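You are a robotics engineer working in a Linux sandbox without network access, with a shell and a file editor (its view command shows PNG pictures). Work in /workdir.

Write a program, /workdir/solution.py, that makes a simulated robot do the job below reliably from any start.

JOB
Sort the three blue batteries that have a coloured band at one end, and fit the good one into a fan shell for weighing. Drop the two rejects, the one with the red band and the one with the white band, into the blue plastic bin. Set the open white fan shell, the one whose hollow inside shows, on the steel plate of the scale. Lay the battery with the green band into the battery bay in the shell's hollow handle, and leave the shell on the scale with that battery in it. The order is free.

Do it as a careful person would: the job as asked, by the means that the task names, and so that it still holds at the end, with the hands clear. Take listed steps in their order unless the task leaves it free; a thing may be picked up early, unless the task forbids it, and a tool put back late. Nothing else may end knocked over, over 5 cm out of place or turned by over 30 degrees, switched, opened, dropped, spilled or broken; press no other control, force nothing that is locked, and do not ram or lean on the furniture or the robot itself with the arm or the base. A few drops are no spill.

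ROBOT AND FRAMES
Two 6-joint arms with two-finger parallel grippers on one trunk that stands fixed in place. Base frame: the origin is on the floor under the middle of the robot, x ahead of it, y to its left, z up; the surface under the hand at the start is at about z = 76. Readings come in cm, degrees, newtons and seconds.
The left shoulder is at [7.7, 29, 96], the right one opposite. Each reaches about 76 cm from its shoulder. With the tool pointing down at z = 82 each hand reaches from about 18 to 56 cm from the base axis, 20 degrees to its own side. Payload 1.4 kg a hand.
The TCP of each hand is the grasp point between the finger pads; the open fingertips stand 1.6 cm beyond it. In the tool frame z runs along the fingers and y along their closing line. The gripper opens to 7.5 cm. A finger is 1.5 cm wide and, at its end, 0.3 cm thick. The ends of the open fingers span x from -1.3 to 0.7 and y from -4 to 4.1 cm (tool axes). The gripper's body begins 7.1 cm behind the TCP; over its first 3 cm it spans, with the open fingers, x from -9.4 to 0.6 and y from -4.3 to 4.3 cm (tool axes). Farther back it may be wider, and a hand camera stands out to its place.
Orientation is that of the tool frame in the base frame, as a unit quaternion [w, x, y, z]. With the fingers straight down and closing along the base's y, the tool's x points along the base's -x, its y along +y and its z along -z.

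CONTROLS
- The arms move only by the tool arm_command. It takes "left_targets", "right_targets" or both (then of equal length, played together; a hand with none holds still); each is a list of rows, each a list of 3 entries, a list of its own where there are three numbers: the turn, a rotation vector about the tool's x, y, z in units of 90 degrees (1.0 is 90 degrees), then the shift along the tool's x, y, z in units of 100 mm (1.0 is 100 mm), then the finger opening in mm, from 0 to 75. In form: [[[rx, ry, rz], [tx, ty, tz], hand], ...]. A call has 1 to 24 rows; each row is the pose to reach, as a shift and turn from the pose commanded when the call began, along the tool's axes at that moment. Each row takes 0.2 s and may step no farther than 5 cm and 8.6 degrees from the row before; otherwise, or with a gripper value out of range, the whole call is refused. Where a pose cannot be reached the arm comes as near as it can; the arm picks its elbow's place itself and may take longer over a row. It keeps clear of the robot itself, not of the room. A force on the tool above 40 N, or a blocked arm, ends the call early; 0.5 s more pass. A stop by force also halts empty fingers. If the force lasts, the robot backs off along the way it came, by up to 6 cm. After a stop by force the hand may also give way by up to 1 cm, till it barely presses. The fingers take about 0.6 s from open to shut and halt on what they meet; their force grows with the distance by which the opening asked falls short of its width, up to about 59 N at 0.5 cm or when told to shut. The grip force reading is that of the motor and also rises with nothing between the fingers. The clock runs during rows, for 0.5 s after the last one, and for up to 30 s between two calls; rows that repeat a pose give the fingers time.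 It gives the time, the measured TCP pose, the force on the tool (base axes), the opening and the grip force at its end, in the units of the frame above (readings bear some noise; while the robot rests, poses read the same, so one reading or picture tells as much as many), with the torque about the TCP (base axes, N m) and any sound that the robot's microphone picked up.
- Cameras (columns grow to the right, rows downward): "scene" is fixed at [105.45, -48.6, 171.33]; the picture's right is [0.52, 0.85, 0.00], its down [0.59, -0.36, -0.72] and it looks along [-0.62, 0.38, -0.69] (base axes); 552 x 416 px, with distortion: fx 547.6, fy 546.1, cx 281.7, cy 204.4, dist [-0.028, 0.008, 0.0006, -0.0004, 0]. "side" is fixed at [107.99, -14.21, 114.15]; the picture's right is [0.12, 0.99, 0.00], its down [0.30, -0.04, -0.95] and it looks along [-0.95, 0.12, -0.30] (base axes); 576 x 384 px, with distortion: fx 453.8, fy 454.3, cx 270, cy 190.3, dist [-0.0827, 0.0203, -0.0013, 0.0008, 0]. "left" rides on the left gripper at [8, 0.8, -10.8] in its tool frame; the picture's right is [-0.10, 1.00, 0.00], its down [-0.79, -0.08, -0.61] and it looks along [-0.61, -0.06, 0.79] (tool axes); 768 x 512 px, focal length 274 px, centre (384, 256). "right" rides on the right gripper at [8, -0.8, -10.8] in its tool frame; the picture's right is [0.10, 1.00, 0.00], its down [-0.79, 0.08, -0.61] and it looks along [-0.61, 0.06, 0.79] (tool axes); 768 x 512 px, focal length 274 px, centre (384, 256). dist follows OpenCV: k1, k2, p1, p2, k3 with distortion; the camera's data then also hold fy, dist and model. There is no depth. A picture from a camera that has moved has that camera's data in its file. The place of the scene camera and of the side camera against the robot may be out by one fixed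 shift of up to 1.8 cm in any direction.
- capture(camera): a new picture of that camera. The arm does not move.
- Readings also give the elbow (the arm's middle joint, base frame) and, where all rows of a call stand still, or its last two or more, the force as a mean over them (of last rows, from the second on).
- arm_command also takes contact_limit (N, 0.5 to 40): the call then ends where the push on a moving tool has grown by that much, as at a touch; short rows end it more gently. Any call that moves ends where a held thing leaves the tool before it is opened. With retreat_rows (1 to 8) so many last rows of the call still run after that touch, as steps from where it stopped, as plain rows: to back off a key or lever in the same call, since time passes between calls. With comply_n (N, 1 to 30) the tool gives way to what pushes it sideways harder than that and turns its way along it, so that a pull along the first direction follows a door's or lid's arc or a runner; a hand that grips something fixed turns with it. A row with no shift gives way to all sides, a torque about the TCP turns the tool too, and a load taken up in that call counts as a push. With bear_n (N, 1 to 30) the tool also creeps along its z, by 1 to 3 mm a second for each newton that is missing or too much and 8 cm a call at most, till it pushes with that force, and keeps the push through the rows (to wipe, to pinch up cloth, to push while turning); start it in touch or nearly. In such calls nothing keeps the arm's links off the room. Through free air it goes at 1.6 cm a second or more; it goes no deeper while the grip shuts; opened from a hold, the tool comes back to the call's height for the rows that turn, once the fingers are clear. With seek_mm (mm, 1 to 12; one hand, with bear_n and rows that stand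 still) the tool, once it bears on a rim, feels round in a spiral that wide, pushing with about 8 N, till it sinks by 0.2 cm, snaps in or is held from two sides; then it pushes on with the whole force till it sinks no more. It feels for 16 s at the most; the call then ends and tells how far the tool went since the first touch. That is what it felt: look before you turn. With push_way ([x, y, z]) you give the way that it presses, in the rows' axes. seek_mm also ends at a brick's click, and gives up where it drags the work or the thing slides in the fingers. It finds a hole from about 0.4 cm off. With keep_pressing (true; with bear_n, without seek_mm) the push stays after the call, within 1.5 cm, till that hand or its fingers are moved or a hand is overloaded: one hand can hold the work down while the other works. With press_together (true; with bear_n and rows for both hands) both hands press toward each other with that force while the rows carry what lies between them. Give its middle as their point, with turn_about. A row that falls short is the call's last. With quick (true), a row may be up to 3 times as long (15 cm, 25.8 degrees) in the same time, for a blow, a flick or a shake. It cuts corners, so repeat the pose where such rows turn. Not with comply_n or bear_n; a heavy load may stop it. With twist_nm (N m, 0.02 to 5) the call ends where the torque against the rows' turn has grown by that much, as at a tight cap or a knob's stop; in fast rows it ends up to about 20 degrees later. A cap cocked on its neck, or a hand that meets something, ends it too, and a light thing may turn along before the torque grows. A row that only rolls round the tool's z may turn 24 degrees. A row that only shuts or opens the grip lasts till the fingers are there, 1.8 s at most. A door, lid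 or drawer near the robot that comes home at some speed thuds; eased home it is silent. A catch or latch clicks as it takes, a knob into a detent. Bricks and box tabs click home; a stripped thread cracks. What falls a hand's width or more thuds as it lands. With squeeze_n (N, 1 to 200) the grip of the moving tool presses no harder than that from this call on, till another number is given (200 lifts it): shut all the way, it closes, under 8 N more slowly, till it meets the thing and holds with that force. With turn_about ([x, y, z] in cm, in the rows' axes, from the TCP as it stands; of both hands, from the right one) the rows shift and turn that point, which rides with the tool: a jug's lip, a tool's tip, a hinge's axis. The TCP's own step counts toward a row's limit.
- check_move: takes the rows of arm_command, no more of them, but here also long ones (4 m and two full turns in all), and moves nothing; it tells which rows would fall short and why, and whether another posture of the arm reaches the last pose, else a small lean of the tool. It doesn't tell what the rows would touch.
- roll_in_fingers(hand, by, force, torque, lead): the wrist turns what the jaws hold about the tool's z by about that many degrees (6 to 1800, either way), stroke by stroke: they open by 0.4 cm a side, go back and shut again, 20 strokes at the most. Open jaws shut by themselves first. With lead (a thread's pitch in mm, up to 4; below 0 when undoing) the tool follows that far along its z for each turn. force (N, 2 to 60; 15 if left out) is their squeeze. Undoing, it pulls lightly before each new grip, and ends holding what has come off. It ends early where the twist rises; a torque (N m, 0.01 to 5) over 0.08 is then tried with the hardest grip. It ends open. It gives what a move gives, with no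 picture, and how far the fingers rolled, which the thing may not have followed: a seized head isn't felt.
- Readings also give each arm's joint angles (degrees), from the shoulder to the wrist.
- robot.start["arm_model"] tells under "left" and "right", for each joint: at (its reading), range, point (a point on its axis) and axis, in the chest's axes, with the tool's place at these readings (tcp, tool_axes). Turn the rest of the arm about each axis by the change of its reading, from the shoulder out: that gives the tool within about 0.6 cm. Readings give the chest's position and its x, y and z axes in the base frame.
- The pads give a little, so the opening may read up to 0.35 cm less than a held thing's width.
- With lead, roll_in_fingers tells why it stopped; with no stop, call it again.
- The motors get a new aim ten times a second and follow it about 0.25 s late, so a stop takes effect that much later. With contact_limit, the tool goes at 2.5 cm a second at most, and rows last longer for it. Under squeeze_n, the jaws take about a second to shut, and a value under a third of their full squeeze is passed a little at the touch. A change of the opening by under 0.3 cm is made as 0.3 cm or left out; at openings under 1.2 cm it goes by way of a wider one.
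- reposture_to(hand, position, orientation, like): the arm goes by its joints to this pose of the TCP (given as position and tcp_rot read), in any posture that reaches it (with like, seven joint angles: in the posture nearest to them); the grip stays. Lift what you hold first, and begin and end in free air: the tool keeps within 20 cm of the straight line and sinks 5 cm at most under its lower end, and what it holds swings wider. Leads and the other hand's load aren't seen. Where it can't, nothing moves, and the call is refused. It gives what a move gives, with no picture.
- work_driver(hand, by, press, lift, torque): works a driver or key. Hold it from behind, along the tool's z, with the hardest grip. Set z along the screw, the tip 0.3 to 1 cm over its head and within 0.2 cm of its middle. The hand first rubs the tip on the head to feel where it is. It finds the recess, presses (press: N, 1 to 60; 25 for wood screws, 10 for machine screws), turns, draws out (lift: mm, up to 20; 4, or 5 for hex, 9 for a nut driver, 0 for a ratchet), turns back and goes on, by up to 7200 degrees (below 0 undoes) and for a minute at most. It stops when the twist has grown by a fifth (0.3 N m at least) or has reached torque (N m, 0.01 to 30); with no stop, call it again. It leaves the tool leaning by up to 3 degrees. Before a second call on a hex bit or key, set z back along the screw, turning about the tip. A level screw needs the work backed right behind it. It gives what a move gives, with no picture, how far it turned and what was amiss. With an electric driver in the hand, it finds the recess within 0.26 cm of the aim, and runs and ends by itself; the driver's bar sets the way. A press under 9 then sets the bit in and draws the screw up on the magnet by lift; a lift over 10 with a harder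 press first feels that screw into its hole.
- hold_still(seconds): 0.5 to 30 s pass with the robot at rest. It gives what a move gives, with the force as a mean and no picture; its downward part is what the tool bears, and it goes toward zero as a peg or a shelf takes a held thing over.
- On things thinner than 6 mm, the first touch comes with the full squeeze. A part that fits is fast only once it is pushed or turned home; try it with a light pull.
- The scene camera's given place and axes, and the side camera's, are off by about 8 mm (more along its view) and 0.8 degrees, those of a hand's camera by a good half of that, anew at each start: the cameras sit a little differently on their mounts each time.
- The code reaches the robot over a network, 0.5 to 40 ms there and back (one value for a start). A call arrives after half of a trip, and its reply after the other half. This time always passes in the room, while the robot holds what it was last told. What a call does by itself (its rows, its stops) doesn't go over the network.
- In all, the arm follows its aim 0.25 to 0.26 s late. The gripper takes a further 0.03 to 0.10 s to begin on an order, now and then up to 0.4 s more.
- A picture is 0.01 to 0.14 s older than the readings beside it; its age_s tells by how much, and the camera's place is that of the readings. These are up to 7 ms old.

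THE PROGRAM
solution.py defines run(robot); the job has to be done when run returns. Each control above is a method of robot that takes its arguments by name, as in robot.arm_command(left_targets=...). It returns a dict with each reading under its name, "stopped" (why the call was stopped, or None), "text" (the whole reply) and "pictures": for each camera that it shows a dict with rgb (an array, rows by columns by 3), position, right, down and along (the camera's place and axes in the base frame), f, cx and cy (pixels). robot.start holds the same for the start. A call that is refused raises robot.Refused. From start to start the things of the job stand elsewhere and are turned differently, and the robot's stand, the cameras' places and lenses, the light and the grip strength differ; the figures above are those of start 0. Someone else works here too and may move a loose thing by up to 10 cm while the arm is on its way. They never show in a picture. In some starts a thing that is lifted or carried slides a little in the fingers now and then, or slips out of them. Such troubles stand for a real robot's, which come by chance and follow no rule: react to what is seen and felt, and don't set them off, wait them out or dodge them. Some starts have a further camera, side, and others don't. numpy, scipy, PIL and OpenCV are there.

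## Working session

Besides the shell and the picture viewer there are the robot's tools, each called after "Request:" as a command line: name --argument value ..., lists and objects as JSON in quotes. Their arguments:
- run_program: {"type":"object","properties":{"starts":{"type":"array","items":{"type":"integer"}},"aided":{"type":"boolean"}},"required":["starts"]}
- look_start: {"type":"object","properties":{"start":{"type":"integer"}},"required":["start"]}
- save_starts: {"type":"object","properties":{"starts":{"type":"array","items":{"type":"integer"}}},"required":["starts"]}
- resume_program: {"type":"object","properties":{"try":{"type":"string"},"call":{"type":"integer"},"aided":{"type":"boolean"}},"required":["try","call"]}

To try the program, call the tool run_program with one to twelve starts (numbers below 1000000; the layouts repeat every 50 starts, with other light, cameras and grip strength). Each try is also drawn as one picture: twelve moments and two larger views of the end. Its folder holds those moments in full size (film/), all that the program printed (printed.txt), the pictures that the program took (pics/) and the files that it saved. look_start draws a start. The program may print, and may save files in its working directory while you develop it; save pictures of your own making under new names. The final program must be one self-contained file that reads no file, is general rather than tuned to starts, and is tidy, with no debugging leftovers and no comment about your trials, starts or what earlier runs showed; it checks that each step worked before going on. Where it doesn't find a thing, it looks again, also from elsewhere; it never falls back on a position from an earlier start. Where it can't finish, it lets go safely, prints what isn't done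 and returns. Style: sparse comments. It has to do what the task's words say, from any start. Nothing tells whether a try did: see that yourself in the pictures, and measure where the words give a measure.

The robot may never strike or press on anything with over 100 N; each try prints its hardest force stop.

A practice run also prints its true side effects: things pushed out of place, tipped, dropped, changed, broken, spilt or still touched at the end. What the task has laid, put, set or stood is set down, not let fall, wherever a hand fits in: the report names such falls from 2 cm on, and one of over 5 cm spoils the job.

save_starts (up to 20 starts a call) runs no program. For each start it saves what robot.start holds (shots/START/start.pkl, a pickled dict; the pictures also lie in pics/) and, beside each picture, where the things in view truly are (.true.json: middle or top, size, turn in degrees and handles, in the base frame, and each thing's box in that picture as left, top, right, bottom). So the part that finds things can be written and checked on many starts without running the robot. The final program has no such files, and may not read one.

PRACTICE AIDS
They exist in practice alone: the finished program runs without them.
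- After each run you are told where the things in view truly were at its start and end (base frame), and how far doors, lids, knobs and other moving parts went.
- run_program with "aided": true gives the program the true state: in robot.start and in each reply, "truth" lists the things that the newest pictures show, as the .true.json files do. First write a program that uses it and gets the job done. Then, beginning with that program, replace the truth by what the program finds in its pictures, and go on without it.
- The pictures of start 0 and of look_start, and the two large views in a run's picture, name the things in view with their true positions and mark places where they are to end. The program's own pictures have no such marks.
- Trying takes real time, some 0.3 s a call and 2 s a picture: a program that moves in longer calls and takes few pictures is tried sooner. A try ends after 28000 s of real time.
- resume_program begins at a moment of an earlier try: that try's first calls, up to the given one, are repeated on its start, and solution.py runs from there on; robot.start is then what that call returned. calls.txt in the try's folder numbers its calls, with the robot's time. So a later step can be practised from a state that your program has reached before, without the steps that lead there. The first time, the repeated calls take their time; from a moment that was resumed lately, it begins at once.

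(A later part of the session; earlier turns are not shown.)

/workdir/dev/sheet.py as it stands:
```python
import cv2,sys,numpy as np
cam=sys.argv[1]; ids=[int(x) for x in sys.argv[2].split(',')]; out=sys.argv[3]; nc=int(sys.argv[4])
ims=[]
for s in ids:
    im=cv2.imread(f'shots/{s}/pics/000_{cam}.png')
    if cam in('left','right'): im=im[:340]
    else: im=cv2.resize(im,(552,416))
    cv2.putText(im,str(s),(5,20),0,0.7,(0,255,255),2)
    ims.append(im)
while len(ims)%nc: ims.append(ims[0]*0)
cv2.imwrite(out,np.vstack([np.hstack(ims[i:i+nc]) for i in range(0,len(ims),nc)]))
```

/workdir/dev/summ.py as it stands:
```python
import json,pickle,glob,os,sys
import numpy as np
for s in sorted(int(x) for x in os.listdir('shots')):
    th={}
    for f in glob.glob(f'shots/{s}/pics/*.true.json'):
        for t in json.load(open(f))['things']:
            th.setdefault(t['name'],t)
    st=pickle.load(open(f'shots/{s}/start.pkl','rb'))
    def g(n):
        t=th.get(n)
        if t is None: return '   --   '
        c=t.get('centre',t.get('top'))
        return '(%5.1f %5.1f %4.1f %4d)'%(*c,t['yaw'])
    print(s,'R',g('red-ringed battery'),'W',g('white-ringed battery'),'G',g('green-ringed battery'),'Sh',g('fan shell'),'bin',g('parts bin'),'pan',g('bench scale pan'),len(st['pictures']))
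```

View /workdir/dev/a.png

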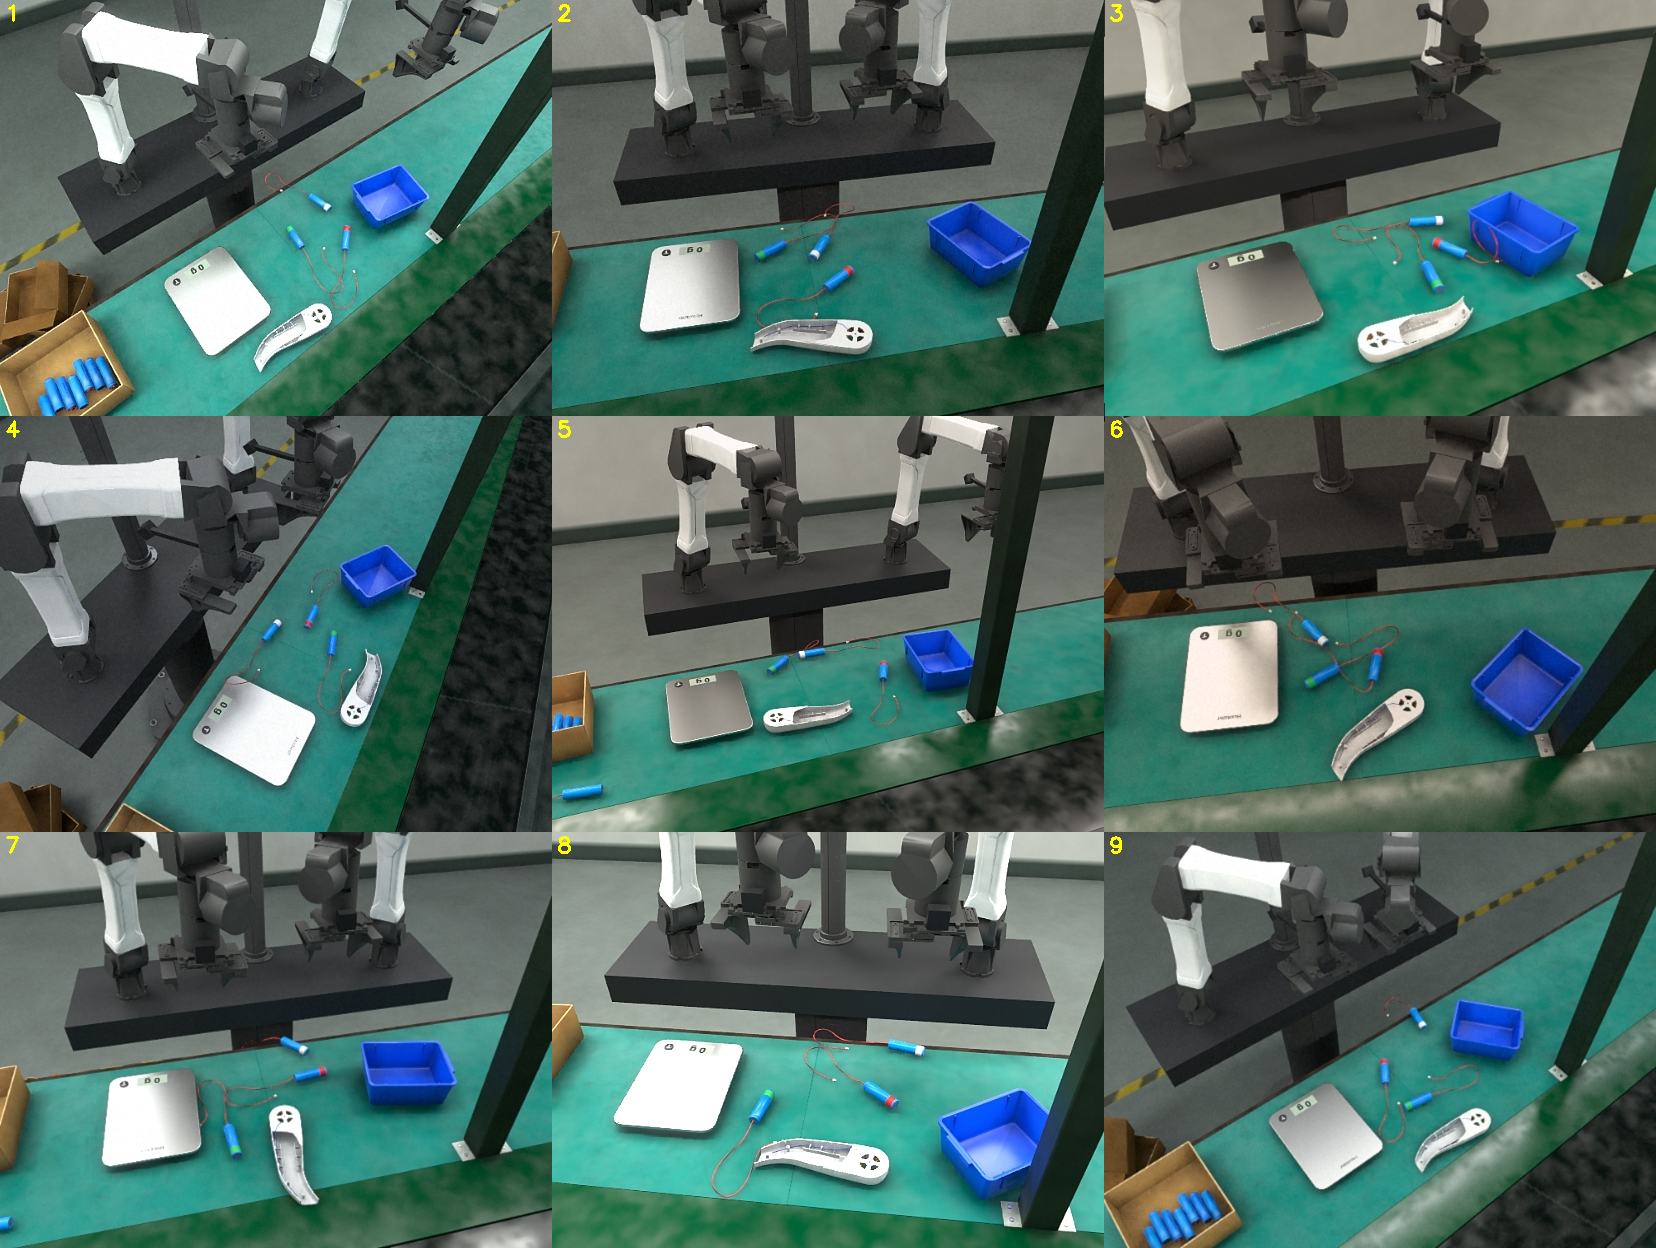

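```bash
cd /workdir
python3 dev/sheet.py right 21,6,9,16,12,20 dev/a.png 2; python3 -c "
import json,glob,collections
c=collections.Counter()
for f in glob.glob('shots/*/pics/*.true.json'):
    for t in json.load(open(f))['things']: c[t['name']]+=1
print(c)
import numpy as np
for s in range(0,40,3):
    th={t['name']:t for t in json.load(open(f'shots/{s}/pics/000_scene.true.json'))['things']}
    sh=th['fan shell'];a=np.radians(sh['yaw']);R=np.array([[np.cos(a),np.sin(a)],[-np.sin(a),np.cos(a)]])
    print(s,sh['size'],sh['tilt'],R@(np.array(th['battery bay']['top'][:2])-sh['centre'][:2]),th['battery bay']['yaw']-sh['yaw'],R@(np.array(th['fan wheel']['centre'][:2])-sh['centre'][:2]) if 'fan wheel' in th else None, th['bench scale']['size'],th['parts bin']['size'],th['green-ringed battery']['size'])
"
```

```text
Counter({'battery lead': 464, 'red-ringed battery': 160, 'parts bin': 160, 'white-ringed battery': 160, 'fan shell': 160, 'bench scale pan': 160, 'green-ringed battery': 160, 'battery bay': 160, 'bench scale tare button': 160, 'bench scale': 160, 'fan wheel': 148, 'white-ringed battery plug': 52, 'coiled-lead battery': 44, 'red-ringed battery plug': 12, 'green-ringed battery plug': 8, 'small carton': 4, 'battery': 4})
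0 [19.5, 6.7, 2.6] 0 [-0.62033513  0.58752389] 0.0 [6.93808917 0.60242734] [17.0, 22.0, 1.8] [12.2, 16.6, 6.6] [6.8, 1.8, 1.8]
3 [19.5, 6.7, 2.6] 0 [-0.61708424  0.47875572] 0.0 [6.98526594 0.54411373] [17.0, 22.0, 1.8] [12.2, 16.6, 6.6] [6.8, 1.8, 1.8]
6 [19.5, 6.7, 2.6] 0 [-0.64282032  0.48660254] 0.0 [6.97294734 0.47749907] [17.0, 22.0, 1.8] [12.2, 16.6, 6.6] [6.8, 1.8, 1.8]
9 [19.5, 6.7, 2.6] 0 [-0.77669151  0.49673967] 0.0 None [17.0, 22.0, 1.8] [12.2, 16.6, 6.6] [6.8, 1.8, 1.8]
12 [19.5, 6.7, 2.6] 0 [-0.72181754  0.57356729] 0.0 [6.88408151 0.55625698] [17.0, 22.0, 1.8] [12.2, 16.6, 6.6] [6.8, 1.8, 1.8]
15 [19.5, 6.7, 2.6] 0 [-0.6139576   0.60254134] 0.0 [7.015208   0.52617182] [17.0, 22.0, 1.8] [12.2, 16.6, 6.6] [6.8, 1.8, 1.8]
18 [19.5, 6.7, 2.6] 0 [-0.77283733  0.54103832] 0.0 [6.93494052 0.55371477] [17.0, 22.0, 1.8] [12.2, 16.6, 6.6] [6.8, 1.8, 1.8]
21 [19.5, 6.7, 2.6] 0 [-0.72124041  0.57429284] 0.0 None [17.0, 22.0, 1.8] [12.2, 16.6, 6.6] [6.8, 1.8, 1.8]
24 [19.5, 6.7, 2.6] 0 [-0.72942286  0.53660254] 0.0 [6.9363448  0.61410162] [17.0, 22.0, 1.8] [12.2, 16.6, 6.6] [6.8, 1.8, 1.8]
27 [19.5, 6.7, 2.6] 0 [-0.62437989  0.59173453] 0.0 [7.00495658 0.64852394] [17.0, 22.0, 1.8] [12.2, 16.6, 6.6] [6.8, 1.8, 1.8]
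30 [19.5, 6.7, 2.6] 0 [-0.6686493   0.52240608] 0.0 [6.98438386 0.55532156] [17.0, 22.0, 1.8] [12.2, 16.6, 6.6] [6.8, 1.8, 1.8]
33 [19.5, 6.7, 2.6] 0 [-0.65943022  0.53399606] 0.0 [6.98255896 0.53279486] [17.0, 22.0, 1.8] [12.2, 16.6, 6.6] [6.8, 1.8, 1.8]
36 [19.5, 6.7, 2.6] 0 [-0.7912485  0.5137371] 0.0 [6.90528444 0.57188001] [17.0, 22.0, 1.8] [12.2, 16.6, 6.6] [6.8, 1.8, 1.8]
39 [19.5, 6.7, 2.6] 0 [-0.71025136  0.56173215] 0.0 None [17.0, 22.0, 1.8] [12.2, 16.6, 6.6] [6.8, 1.8, 1.8]
```

View /workdir/dev/a.png

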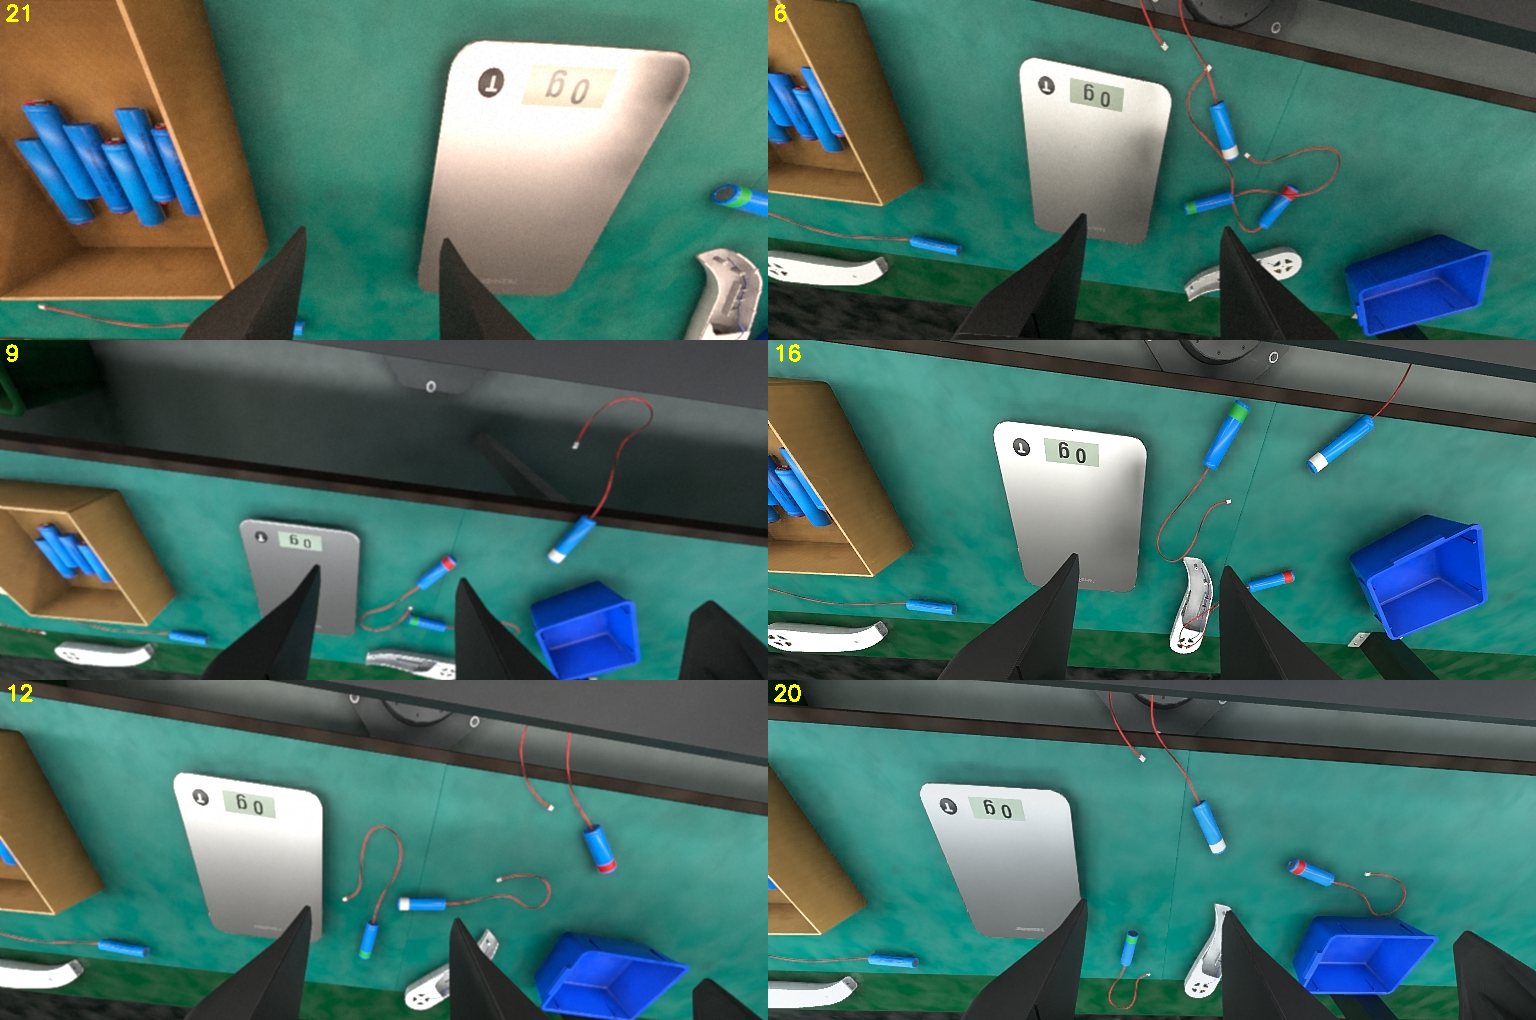

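```bash
cd /workdir; cat > dev/base.py <<'E'
import numpy as np, cv2, pickle
from scipy.spatial.transform import Rotation as Rot
from scipy.optimize import least_squares

def rotv(v): return Rot.from_rotvec(v).as_matrix()
def logr(R): return Rot.from_matrix(R).as_rotvec()
def quat(q): return Rot.from_quat([q[1],q[2],q[3],q[0]]).as_matrix()
def rz(d): return rotv([0,0,np.radians(d)])
def unit(v):
    v=np.asarray(v,float); return v/np.linalg.norm(v)
DOWN=np.diag([-1.,1,-1])
def tool(yaw,lean=0,side=0):
    return rz(yaw)@rotv([np.radians(side),0,0])@rotv([0,-np.radians(lean),0])@DOWN

def ik(hand,p,R):
    s=1 if hand=='left' else -1
    W=p+R@np.array([-4.33,0,-16.66])
    d=W[:2]-[6,30*s]; az=np.arctan2(d[1],d[0])
    r=np.array([np.cos(az),np.sin(az),0]); t=np.array([-r[1],r[0],0])
    z=R[:,2]
    th=np.arctan2(z@r,-z[2]); ph=np.arcsin(np.clip(z@t,-1,1))
    a=np.hypot(*d)-2-7.4*np.sin(th); b=W[2]+7.4*np.cos(th)-96
    D=np.hypot(a,b); L1,L2=26.4,25.23
    c=(D*D-L1*L1-L2*L2)/(2*L1*L2)
    e=np.arccos(np.clip(c,-1,1))
    j2=np.arctan2(a,b)-np.arctan2(L2*np.sin(e),L1+L2*np.cos(e))
    j3=e+np.radians(13.77)
    j4=np.pi-th-j2-j3
    n=r*np.cos(th)+np.array([0,0,np.sin(th)])
    roll=np.arctan2(R[:,1]@n,-R[:,0]@n)
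    return np.degrees([az,j2,j3,j4,ph,roll]),D

class Arm:
    def __init__(s,robot,hand,log):
        s.r=robot;s.h=hand;s.log=log
        s.read(robot.start); s.cp,s.cR=s.p.copy(),s.R.copy(); s.grip=75
    def read(s,o):
        s.o=o;s.p=np.array(o[s.h+'_position']);s.R=quat(o[s.h+'_tcp_rot']);s.gap=o[s.h+'_finger_gap'];s.f=np.array(o[s.h+'_force'])
    def go(s,p,R,grip=None,step=3.,turn=7.,hold=0,**kw):
        p=np.array(p,float)
        if grip is not None: s.grip=grip
        w=logr(s.cR.T@R); n=max(1,int(np.ceil(max(np.linalg.norm(p-s.cp)/step,np.degrees(np.linalg.norm(w))/turn))))
        poses=[(s.cp+(p-s.cp)*k/n,s.cR@rotv(w*k/n)) for k in range(1,n+1)]+[(p,R)]*hold
        while poses:
            part,poses=poses[:24],poses[24:]
            rows=[[list(logr(s.cR.T@b)/(np.pi/2)),list(s.cR.T@(a-s.cp)/10),float(s.grip)] for a,b in part]
            o=s.r.arm_command(**{s.h+'_targets':rows},**kw)
            s.cp,s.cR=part[-1]; s.read(o)
            s.log.append(dict(kind='move',hand=s.h,cp=s.cp,cR=s.cR,o={k:v for k,v in o.items()}))
            if o['stopped']: return o
        return o
    def look(s,cam=None):
        o=s.r.capture(camera=cam or s.h)
        s.log.append(dict(kind='look',hand=s.h,cp=s.cp,cR=s.cR,o=o))
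        return o
E
cat > solution.py <<'E'
import sys; sys.path.insert(0,'/workdir/dev')
from base import *
def run(robot):
    log=[]
    T={t['name']:t for t in robot.start['truth']}
    print(robot.start['truth'])
    r=Arm(robot,'right',log); l=Arm(robot,'left',log)
    o=l.go([25,35,100],tool(0)); print(o['text'],o.keys(),o['pictures'].keys())
    sh=np.array(T['fan shell']['centre'])
    def rep(a): print('cmd',a.cp.round(2),'err',(a.p-a.cp).round(2),np.degrees(logr(a.R@a.cR.T)).round(1),a.f,ik(a.h,a.p,a.R)[0].round(1),a.o[a.h+'_joint angles'],a.o['stopped'],a.o['t'])
    for p,R in [([40,-14,95],tool(0)),(sh+[-2,-6,12],tool(30,10)),(sh+[-1,-4,6],tool(60,10)),(sh+[1,0,5],tool(60,20)),(sh+[3,4,5],tool(60,25)),(sh+[-3,0,5],tool(0,20)),(sh+[-3,-3,8],tool(-20,20)),(sh+[0,-2,6],tool(100,10))]:
        r.go(p,R); rep(r)
        o=r.look()
    print(o['text'],o.keys()); print(o['truth'])
    print(robot.check_move(right_targets=[[[0,0,0],[3,3,0],75]]))
    pickle.dump(log,open('log.pkl','wb'))
E
```

```text
(no output)
```

Request:
run_program --starts '[0]' --aided true

```text
start 0: the program ran to its end; ended at 17 s after 18 calls; force stops 0; side effects: none; picture: runs/003_start0/film.png
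truly, at the start (base frame, cm): red-ringed battery middle [26.7, 11.9, 76.9], turned -147.0 degrees; parts bin middle [46.2, 17.7, 79.3], turned 7.0 degrees; white-ringed battery middle [30.8, -7.1, 76.9], turned -138.0 degrees; fan shell middle [51.5, -4.1, 77.3], turned -116.0 degrees; bench scale pan top [37.8, -27.0, 77.8], turned -90.0 degrees; green-ringed battery middle [38.8, -6.2, 76.9], turned -160.0 degrees; battery bay top [52.3, -3.8, 76.2], turned -116.0 degrees; battery lead middle [28.4, -10.1, 77.0]; white-ringed battery plug middle [25.2, -16.9, 76.2], turned 62.0 degrees; battery lead middle [22.2, -16.6, 76.2]; red-ringed battery plug middle [20.8, 4.9, 76.8], turned 58.0 degrees; bench scale middle [36.0, -27.0, 76.9], turned -90.0 degrees; bench scale tare button middle [27.4, -32.5, 77.9], slid to -0.0 (shut 0.0, open 0.2); battery lead middle [16.8, 4.6, 75.3]; fan wheel middle [49.0, -10.6, 77.2], turned to -0.0 degrees (shut 0.0, open 360.0)
truly, at the end (base frame, cm): red-ringed battery middle [26.7, 11.9, 76.9], turned -147.0 degrees; parts bin middle [46.2, 17.7, 79.3], turned 7.0 degrees; white-ringed battery middle [30.8, -7.1, 76.9], turned -138.0 degrees; fan shell middle [51.4, -4.2, 77.3], turned -116.0 degrees; bench scale pan top [37.8, -27.0, 77.8], turned -90.0 degrees; green-ringed battery middle [38.8, -6.2, 76.9], turned -160.0 degrees; battery bay top [52.2, -3.8, 76.2], turned -116.0 degrees; fan wheel middle [48.9, -10.7, 77.2], turned to 0.0 degrees (shut 0.0, open 360.0); green-ringed battery plug middle [34.7, -12.9, 76.2], turned -36.0 degrees; battery lead middle [28.4, -10.1, 77.0]; bench scale middle [36.0, -27.0, 76.9], turned -90.0 degrees; white-ringed battery plug middle [25.2, -16.9, 76.2], turned 62.0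 degrees; battery lead middle [22.2, -16.6, 76.2]; red-ringed battery plug middle [20.8, 4.9, 76.8], turned 58.0 degrees; bench scale tare button middle [27.4, -32.5, 77.9], slid to -0.0 (shut 0.0, open 0.2); battery lead middle [16.8, 4.6, 75.3]
truly, parts that move: bench scale tare button slides from 0 (shut) to 2 (open) mm: -0 at the start, -0 to -0 on the way, -0 at the end; fan wheel turns from 0 (shut) to 360 (open) degrees: -0 at the start, -0 to -0 on the way, 0 at the end
 the shoulder); short by 2.4 cm and 0.0 degrees; no clear posture reaches the last pose from here; it does with the tool turned by [-15.0, -3.0, 0.0] degrees about the base axes)', 'truth': [{'name': 'red-ringed battery', 'centre': [26.7, 11.9, 76.9], 'size': [6.8, 1.8, 1.8], 'yaw': -147.0, 'tilt': 0, 'foot_top_z': [76.0, 77.8]}, {'name': 'parts bin', 'centre': [46.2, 17.7, 79.3], 'size': [12.2, 16.6, 6.6], 'yaw': 7.0, 'tilt': 0, 'foot_top_z': [76.0, 82.6]}, {'name': 'white-ringed battery', 'centre': [30.8, -7.1, 76.9], 'size': [6.8, 1.8, 1.8], 'yaw': -138.0, 'tilt': 0, 'foot_top_z': [76.0, 77.8]}, {'name': 'fan shell', 'centre': [51.4, -4.2, 77.3], 'size': [19.5, 6.7, 2.6], 'yaw': -116.0, 'tilt': 0, 'foot_top_z': [76.0, 78.6]}, {'name': 'bench scale pan', 'top': [37.8, -27.0, 77.8], 'size': [14.6, 14.0], 'yaw': -90.0}, {'name': 'green-ringed battery', 'centre': [38.8, -6.2, 76.9], 'size': [6.8, 1.8, 1.8], 'yaw': -160.0, 'tilt': 0, 'foot_top_z': [76.0, 77.8]}, {'name': 'battery bay', 'top': [52.2, -3.8, 76.2], 'size': [8.0, 2.3], 'yaw': -116.0}, {'name': 'fan wheel', 'centre': [48.9, -10.7, 77.2], 'moves': 'turns', 'axis': [0.0, 0.0, 1.0], 'pivot': [48.9, -10.7, 77.0], 'now': 0.0, 'shut_open': [0.0, 360.0]}, {'name': 'green-ringed battery plug', 'centre': [34.7, -12.9, 76.2], 'size': [0.6, 0.4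, 0.3], 'yaw': -36.0, 'tilt': 1, 'foot_top_z': [76.0, 76.3]}, {'name': 'battery lead', 'centre': [28.4, -10.1, 77.0], 'corners': [[34.5, -12.7, 76.2], [35.6, -7.4, 76.9], [23.5, -8.5, 78.0], [23.1, -12.1, 76.6]], 'top_z': 78.4}, {'name': 'bench scale', 'centre': [36.0, -27.0, 76.9], 'size': [17.0, 22.0, 1.8], 'yaw': -90.0, 'tilt': 0, 'foot_top_z': [76.0, 77.8]}, {'name': 'white-ringed battery plug', 'centre': [25.2, -16.9, 76.2], 'size': [0.6, 0.4, 0.3], 'yaw': 62.0, 'tilt': 1, 'foot_top_z': [76.0, 76.3]}, {'name': 'battery lead', 'centre': [22.2, -16.6, 76.2], 'corners': [[28.3, -9.4, 76.9], [28.3, -9.4, 76.9], [17.0, -18.5, 76.0], [19.7, -21.1, 76.1]], 'top_z': 76.9}, {'name': 'red-ringed battery plug', 'centre': [20.8, 4.9, 76.8], 'size': [0.6, 0.4, 0.3], 'yaw': 58.0, 'tilt': 17, 'foot_top_z': [76.5, 77.0]}, {'name': 'bench scale tare button', 'centre': [27.4, -32.5, 77.9], 'handles': [[27.4, -32.5, 78.1]], 'moves': 'slides', 'axis': [0.0, 0.0, -1.0], 'now': -0.0, 'shut_open': [0.0, 0.2]}, {'name': 'battery lead', 'centre': [16.8, 4.6, 75.3], 'corners': [[23.8, 10.1, 76.9], [23.8, 10.1, 76.9], [11.5, 4.0, 74.0], [12.8, 1.1, 73.9]], 'top_z': 76.9}], 'pictures': {}}
```

```bash
cd /workdir; ls runs/003_start0 runs/003_start0/pics | head -80; cut -c1-420 runs/003_start0/printed.txt | tail -n +2; cat runs/003_start0/calls.txt | cut -c1-150 | head; ls
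```

```text
runs/003_start0:
calls.txt
film
film.png
log.pkl
pics
printed.txt
solution.py

runs/003_start0/pics:
000_left.json
000_left.png
000_right.json
000_right.png
000_scene.json
000_scene.png
000_side.json
000_side.png
003_right.json
003_right.png
006_right.json
006_right.png
008_right.json
008_right.png
010_right.json
010_right.png
012_right.json
012_right.png
015_right.json
015_right.png
017_right.json
017_right.png
020_right.json
020_right.png
t: 2.2
left_position: [24.98, 35.21, 100.0]
left_tcp_rot: [-0.003, -0.001, 1.0, 0.004]
left_force: [0.3, -1.1, -0.6]
left_wrist_torque: [0.07, 0.07, 0.06]
left_finger_gap: 7.52
left_finger_force: 0.1
left_joint angles: [-12.1, -6.7, 0.0, 106.4, 80.5, 90.6, -12.0]
left_elbow: [4.9, 29.79, 122.19]
right_position: [29.8, -14.54, 101.91]
right_tcp_rot: [-0.003, -0.003, 1.0, 0.003]
right_force: [0.0, -0.9, -0.8]
right_wrist_torque: [0.0, 0.0, 0.0]
right_finger_gap: 7.52
right_finger_force: 0.1
right_joint angles: [28.6, 11.7, 0.0, 82.8, 85.7, 89.6, 28.3]
right_elbow: [12.4, -26.48, 121.91]
left joints allow a turn about the tool's z of: [110.0, -140.0]
chest position: [-0.01, -0.01, 96.0]
chest axes: [[1.0, 0.0, 0.0], [0.0, 1.0, 0.0], [0.0, 0.0, 1.0]] dict_keys(['stopped', 'text', 't', 'left_position', 'left_tcp_rot', 'left_force', 'left_wrist_torque', 'left_finger_gap', 'left_finger_force', 'left_joint angles', 'left_elbow', 'right_position', 'right_tcp_rot', 'right_force', 'right_wrist_torque', 'right_finger_gap', 'right_finger_force', 'right_joint angles', 'right_elbow', "left joints allow a turn a
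cmd [ 40. -14.  95.] err [-0.48  0.    0.2 ] [0.1 0.5 0. ] [-6.9 -2.5 -2.3] [22.8 32.1 69.7 78.6  0.3 22.8] [22.8, 32.3, 0.0, 69.5, 78.6, 89.7, 22.8] None 3.7
cmd [ 49.5 -10.1  89.3] err [-0.09 -0.24  0.53] [-0.1 -0.4 -0.7] [-6.9 -3.4  0. ] [24.6 50.8 49.4 69.6  0.5 -4.7] [24.6, 51.1, 0.0, 48.8, 69.9, 89.5, -4.7] None 5.3
cmd [50.5 -8.1 83.3] err [ 0.18 -0.25  0.46] [-0.1 -0.4 -0.6] [7.2 4.  1.2] [ 26.8  58.1  49.5  63.6   5.1 -32.3] [26.9, 58.3, 0.0, 49.2, 63.7, 84.9, -32.2] None 6.9
cmd [52.5 -4.1 82.3] err [ 0.31 -0.24  0.77] [ 0.2 -0.7 -0.2] [6.6 2.  1.1] [ 27.9  58.1  51.9  52.1  10.3 -30.4] [27.9, 58.3, 0.0, 51.5, 52.3, 79.8, -30.4] None 7.9
cmd [54.5 -0.1 82.3] err [ 0.1  -0.35  0.43] [-0.7 -0.2 -0.3] [1.8 0.7 1.7] [ 29.9  66.7  36.9  54.7  11.5 -27.6] [30.0, 67.0, 0.0, 36.2, 55.0, 78.5, -27.6] None 9.1
cmd [48.5 -4.1 82.3] err [-0.28 -0.4  -1.03] [-0.4  1.   0.3] [-0.6 -2.3 -2.2] [ 32.1  49.7  71.5  42.7 -10.2  30.3] [32.0, 49.8, 0.0, 71.2, 42.8, 100.2, 30.3] None 11.4
cmd [48.5 -7.1 85.3] err [-0.18  0.14 -0.64] [-0.   0.3  0.5] [ 0.6  0.6 -1.7] [ 30.   45.6  70.6  50.7 -15.   47.8] [29.9, 45.8, 0.0, 70.2, 50.8, 104.9, 47.7] None 12.6
cmd [51.5 -6.1 83.3] err [ 0.22 -0.06  0.15] [-0.  -0.5 -0.4] [10.7  5.4 -0.6] [ 29.1  66.4  34.2  75.6   9.2 -70.2] [29.1, 66.5, 0.0, 34.0, 75.7, 80.8, -70.2] None 16.9
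taken dict_keys(['stopped', 'text', 'taken', 'truth', 'pictures'])
[{'name': 'red-ringed battery', 'centre': [26.7, 11.9, 76.9], 'size': [6.8, 1.8, 1.8], 'yaw': -147.0, 'tilt': 0, 'foot_top_z': [76.0, 77.8]}, {'name': 'parts bin', 'centre': [46.2, 17.7, 79.3], 'size': [12.2, 16.6, 6.6], 'yaw': 7.0, 'tilt': 0, 'foot_top_z': [76.0, 82.6]}, {'name': 'white-ringed battery', 'centre': [30.8, -7.1, 76.9], 'size': [6.8, 1.8, 1.8], 'yaw': -138.0, 'tilt': 0, 'foot_top_z': [76.0, 77.8]}, {'na
{'stopped': None, 'text': 'right hand would fall short: row 1 (row 1: joint 6 at its end (1 is at the shoulder); short by 2.4 cm and 0.0 degrees; no clear posture reaches the last pose from here; it does with the tool turned by [-15.0, -3.0, 0.0] degrees about the base axes)', 'right hand would fall short': 'row 1 (row 1: joint 6 at its end (1 is at the shoulder); short by 2.4 cm and 0.0 degrees; no clear posture rea
1 2.2 s arm_command
2 3.7 s arm_command
3 3.7 s capture
4 5.3 s arm_command
5 5.3 s capture
6 6.9 s arm_command
7 7.0 s capture
8 7.9 s arm_command
9 7.9 s capture
10 9.1 s arm_command
dev
pics
runs
shots
solution.py
start0
```

```bash
cd /workdir; cat > dev/mont.py <<'E'
import cv2,sys,numpy as np
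# mont.py out ncol scale x0,y0,x1,y1|all files...
out=sys.argv[1]; nc=int(sys.argv[2]); sc=float(sys.argv[3]); crop=sys.argv[4]
ims=[]
for f in sys.argv[5:]:
    im=cv2.imread(f)
    if crop!='all':
        x0,y0,x1,y1=map(int,crop.split(',')); im=im[y0:y1,x0:x1]
    im=cv2.resize(im,None,fx=sc,fy=sc,interpolation=cv2.INTER_CUBIC if sc>1 else cv2.INTER_AREA)
    if ims: im=cv2.resize(im,ims[0].shape[1::-1])
    cv2.putText(im,f.replace('runs/','').replace('pics/','').replace('.png','')[-28:],(5,14),0,0.45,(0,255,255),1)
    ims.append(im)
while len(ims)%nc: ims.append(ims[0]*0)
cv2.imwrite(out,np.vstack([np.hstack(ims[i:i+nc]) for i in range(0,len(ims),nc)]))
E
P=runs/003_start0/pics; python3 dev/mont.py dev/a.png 2 1.5 130,0,660,330 $P/006_right.png $P/008_right.png $P/010_right.png $P/012_right.png $P/015_right.png $P/020_right.png
```

```text
(no output)
```

View /workdir/dev/a.png

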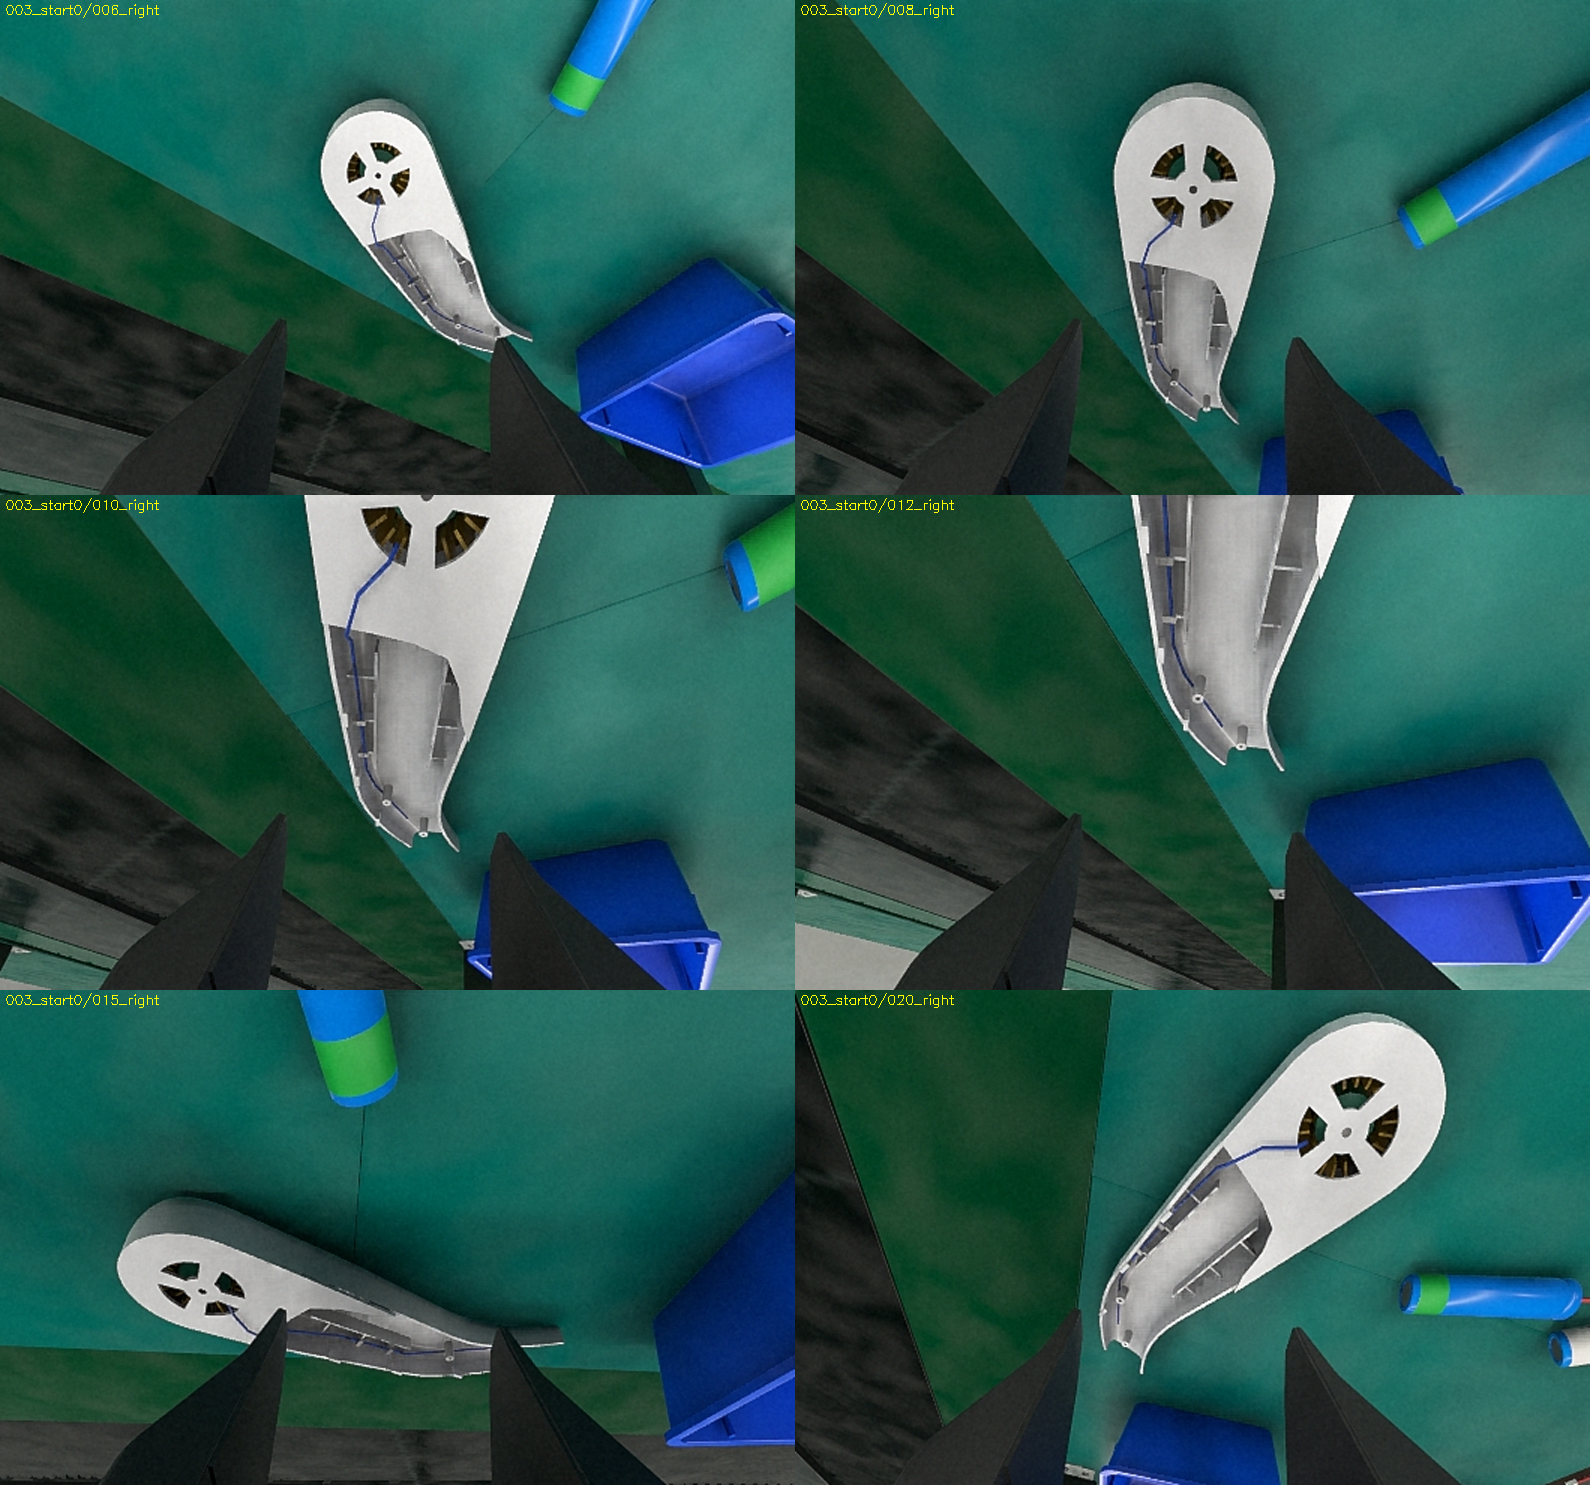

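```bash
cd /workdir; cat > dev/camerr.py <<'E'
import sys; sys.path.insert(0,'dev')
from base import *
import json
def proj(c,Rc,P,f=273.5):
    q=(P-c)@Rc
    return np.c_[384+f*q[:,0]/q[:,2],256+f*q[:,1]/q[:,2]]
a=np.linspace(0,2*np.pi,24,endpoint=False)
def pts(t):
    c=np.array(t['centre']); n=t['name']
    if n.endswith('ringed battery'):
        P=np.vstack([np.c_[np.full(24,x),.9*np.cos(a),.9*np.sin(a)] for x in(-3.4,3.4)])
        return c+P@rz(t['yaw']).T
    if 'tare' in n: return c+np.c_[.95*np.cos(a),.95*np.sin(a),0*a]
    if 'wheel' in n: return c+np.c_[1.6*np.cos(a),1.6*np.sin(a),0*a]
    if n=='bench scale':
        return c+np.vstack([np.c_[sx*9+2*np.cos(a),sy*6.5+2*np.sin(a),z+0*a] for sx in(-1,1) for sy in(-1,1) for z in(-.3,.9)])
for s in range(0,24):
    st=pickle.load(open(f'shots/{s}/start.pkl','rb'))
    for h in('left','right'):
        p=st['pictures'][h]; Rc=np.c_[p['right'],p['down'],p['along']]; c=p['position']
        th=[t for t in json.load(open(f'shots/{s}/pics/000_{h}.true.json'))['things'] if 'box' in t and pts(t) is not None]
        def res(x):
            r=[]
            for t in th:
                u=proj(c+x[:3],rotv(np.radians(x[3:]))@Rc,pts(t)); b=np.r_[u.min(0),u.max(0)]; B=np.array(t['box'])
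                ok=(B>1)&(B<[766,510,766,510]); 
                if ok.all(): 
                    r+= list((b[:2]+b[2:]-B[:2]-B[2:])/2) if 'battery' not in t['name'] and t['name']!='bench scale' else list(b-B)
            return np.r_[r,x[:3]/2,x[3:]/6]
        o=least_squares(res,np.zeros(6),loss='soft_l1')
        tcp=np.array(st[h+'_position']); e=c+o.x[:3]+rotv(np.radians(o.x[3:]))@(tcp-c)-tcp
        print(s,h[0],'n',len(o.fun)-6,'rms %.1f'%np.sqrt(np.mean(o.fun**2)),'dc',o.x[:3].round(1),'rot',o.x[3:].round(1),'tcp',e.round(1))
E
python3 dev/camerr.py
```

```text
0 l n 14 rms 0.7 dc [ 1.2 -0.6  0.3] rot [ 0.4 -0.1 -2.3] tcp [ 1.2 -0.8  0.3]
0 r n 20 rms 1.0 dc [-1.1  0.2 -0.4] rot [ 3.7 -4.4  0.4] tcp [-0.3  0.9  0.3]
1 l n 14 rms 0.9 dc [ 2.1 -1.   3.3] rot [-1.8  7.8 -0.5] tcp [ 0.5 -1.4  2.3]
1 r n 20 rms 5.7 dc [-0.8 -0.2  0.6] rot [-0.7  0.8  2.1] tcp [-1.  -0.1  0.4]
2 l n 20 rms 2.4 dc [ 0.2 -0.7 -0.5] rot [ 1.5 -1.5  1.7] tcp [ 0.5 -0.2 -0.3]
2 r n 20 rms 0.4 dc [-0.4  0.5 -1.2] rot [ 0.5 -3.7  4.9] tcp [ 0.2  1.3 -0.7]
3 l n 18 rms 0.8 dc [ 0.2  0.1 -0.2] rot [1.3 1.5 1.3] tcp [-0.1  0.5 -0.4]
3 r n 16 rms 0.8 dc [0.3 0.1 0.5] rot [-1.9  0.7  1.9] tcp [ 0.1 -0.   0.3]
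4 l n 18 rms 4.2 dc [-0.7 -1.  -0.6] rot [ 0.1 -3.   2.9] tcp [-0.1 -0.6 -0.2]
4 r n 20 rms 5.7 dc [ 0.4 -0.   0.3] rot [0.5 1.1 2.8] tcp [0.2 0.4 0.1]
5 l n 6 rms 0.2 dc [-0.  -0.5  0.7] rot [ 1.5 -1.   2.2] tcp [0.2 0.1 0.9]
5 r n 20 rms 1.0 dc [ 0.2 -0.7  0.3] rot [-0.9  0.9  1.2] tcp [ 0.  -0.7  0.2]
6 l n 20 rms 0.9 dc [-0.2  0.2  0.8] rot [-1.  -1.2 -1.6] tcp [ 0.  -0.2  1. ]
6 r n 20 rms 0.8 dc [ 0.4 -0.1  0.7] rot [-2.2  1.1  3.8] tcp [ 0.2 -0.   0.5]
7 l n 20 rms 1.5 dc [ 0.2 -0.6 -0.6] rot [-0.2 -1.3  0.2] tcp [ 0.4 -0.6 -0.4]
7 r n 20 rms 1.1 dc [0.1 0.5 0.3] rot [-4.2 -0.3  3.3] tcp [0.1 0.2 0.3]
8 l n 16 rms 1.0 dc [ 0.4 -0.7 -0.2] rot [-0.3  1.3  1.8] tcp [ 0.2 -0.5 -0.4]
8 r n 18 rms 0.4 dc [-0.1  0.9 -0.2] rot [-0.4 -1.3 -2.9] tcp [ 0.1  0.4 -0. ]
9 l n 18 rms 6.4 dc [-0.3  0.2  0.5] rot [ 2.4  1.5 -2.6] tcp [-0.6  0.3  0.2]
9 r n 18 rms 0.5 dc [-1.2  0.7 -0.5] rot [-2.9 -3.1  0.1] tcp [-0.6  0.2 -0.1]
10 l n 14 rms 0.4 dc [1.6 0.8 0.1] rot [-0.5  1.3 -3.3] tcp [ 1.3  0.3 -0. ]
10 r n 20 rms 0.8 dc [-0.   0.2 -0.3] rot [-0.2 -0.4  0.7] tcp [ 0.1  0.3 -0.3]
11 l n 16 rms 1.2 dc [0.5 0.8 0.7] rot [ 4.   4.  -3.4] tcp [-0.3  1.1  0.1]
11 r n 20 rms 1.4 dc [ 0.3  0.8 -1. ] rot [-0.1 -1.7 -1.7] tcp [ 0.6  0.5 -0.7]
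12 l n 12 rms 0.3 dc [-0.1 -0.8  0.1] rot [1.8 1.3 3.2] tcp [-0.3  0.  -0. ]
12 r n 20 rms 0.9 dc [ 0.5 -0.4 -0. ] rot [-2.6  2.3  1.8] tcp [ 0.1 -0.6 -0.4]
13 l n 20 rms 6.1 dc [-0.3 -0.1 -0.1] rot [-1.1 -0.6 -0.3] tcp [-0.2 -0.4  0. ]
13 r n 18 rms 0.4 dc [-0.6  0.6  0.3] rot [-0.7 -0.1  0.1] tcp [-0.6  0.5  0.3]
14 l n 18 rms 0.6 dc [ 0.5 -0.4  0.3] rot [3.2 1.7 2. ] tcp [ 0.2  0.4 -0. ]
14 r n 20 rms 0.8 dc [ 0.3  0.7 -0.5] rot [ 0.1 -1.3 -0.2] tcp [ 0.6  0.7 -0.3]
15 l n 16 rms 0.8 dc [2.2 0.1 1.1] rot [ 2.9  5.1 -1.2] tcp [1.2 0.5 0.4]
15 r n 20 rms 3.5 dc [-0.1  0.1  0.6] rot [-0.9  1.1 -1.4] tcp [-0.3 -0.2  0.5]
16 l n 18 rms 0.7 dc [-1.3 -0.4  0.1] rot [-0.8 -2.2  1.3] tcp [-0.9 -0.3  0.4]
16 r n 20 rms 0.3 dc [-0.   0.  -0.1] rot [ 0.7 -0.9  0.6] tcp [0.2 0.2 0. ]
17 l n 18 rms 1.4 dc [0.7 0.8 1.2] rot [ 1.9  3.5 -1.1] tcp [0.1 1.  0.7]
17 r n 20 rms 5.4 dc [-0.7  0.2 -0.2] rot [-0.9 -2.2  2.3] tcp [-0.3  0.4  0.1]
18 l n 20 rms 1.0 dc [ 0.5  0.  -0.1] rot [1.2 2.1 1.1] tcp [ 0.2  0.4 -0.4]
18 r n 20 rms 0.8 dc [ 1.  -0.1  0.2] rot [0.5 2.5 0.3] tcp [ 0.5  0.  -0.1]
19 l n 14 rms 0.8 dc [1.9 1.1 0.4] rot [-1.4  4.8 -0.8] tcp [ 0.9  0.7 -0.2]
19 r n 20 rms 0.7 dc [-0.2  0.2 -0.1] rot [-0.5 -0.9  1.3] tcp [-0.1  0.3  0. ]
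20 l n 16 rms 0.2 dc [-1.  -0.2  0. ] rot [-0.8 -1.4  2. ] tcp [-0.7 -0.1  0.3]
20 r n 20 rms 1.3 dc [-0.4  0.3  0.4] rot [ 0.9 -0.1 -2.5] tcp [-0.4  0.2  0.4]
21 l n 14 rms 0.5 dc [-1.2 -0.7 -0.8] rot [-0.7 -7.2  1.2] tcp [ 0.1 -0.7  0.3]
21 r n 6 rms 0.3 dc [0.1 0.4 0.8] rot [ 2.1  4.1 -3.2] tcp [-0.6  0.4  0.2]
22 l n 20 rms 1.1 dc [-0.1 -1.1  0.5] rot [ 0.7 -0.2  2.2] tcp [-0.  -0.7  0.5]
22 r n 20 rms 1.0 dc [-0.   0.7 -1.1] rot [ 0.4 -3.8  1.3] tcp [ 0.7  1.  -0.5]
23 l n 20 rms 2.2 dc [0.8 0.6 0.2] rot [4.1 0.4 0.1] tcp [0.7 1.4 0.2]
23 r n 18 rms 0.9 dc [0.6 0.5 1.1] rot [ 2.   3.9 -3.4] tcp [-0.1  0.4  0.6]
```

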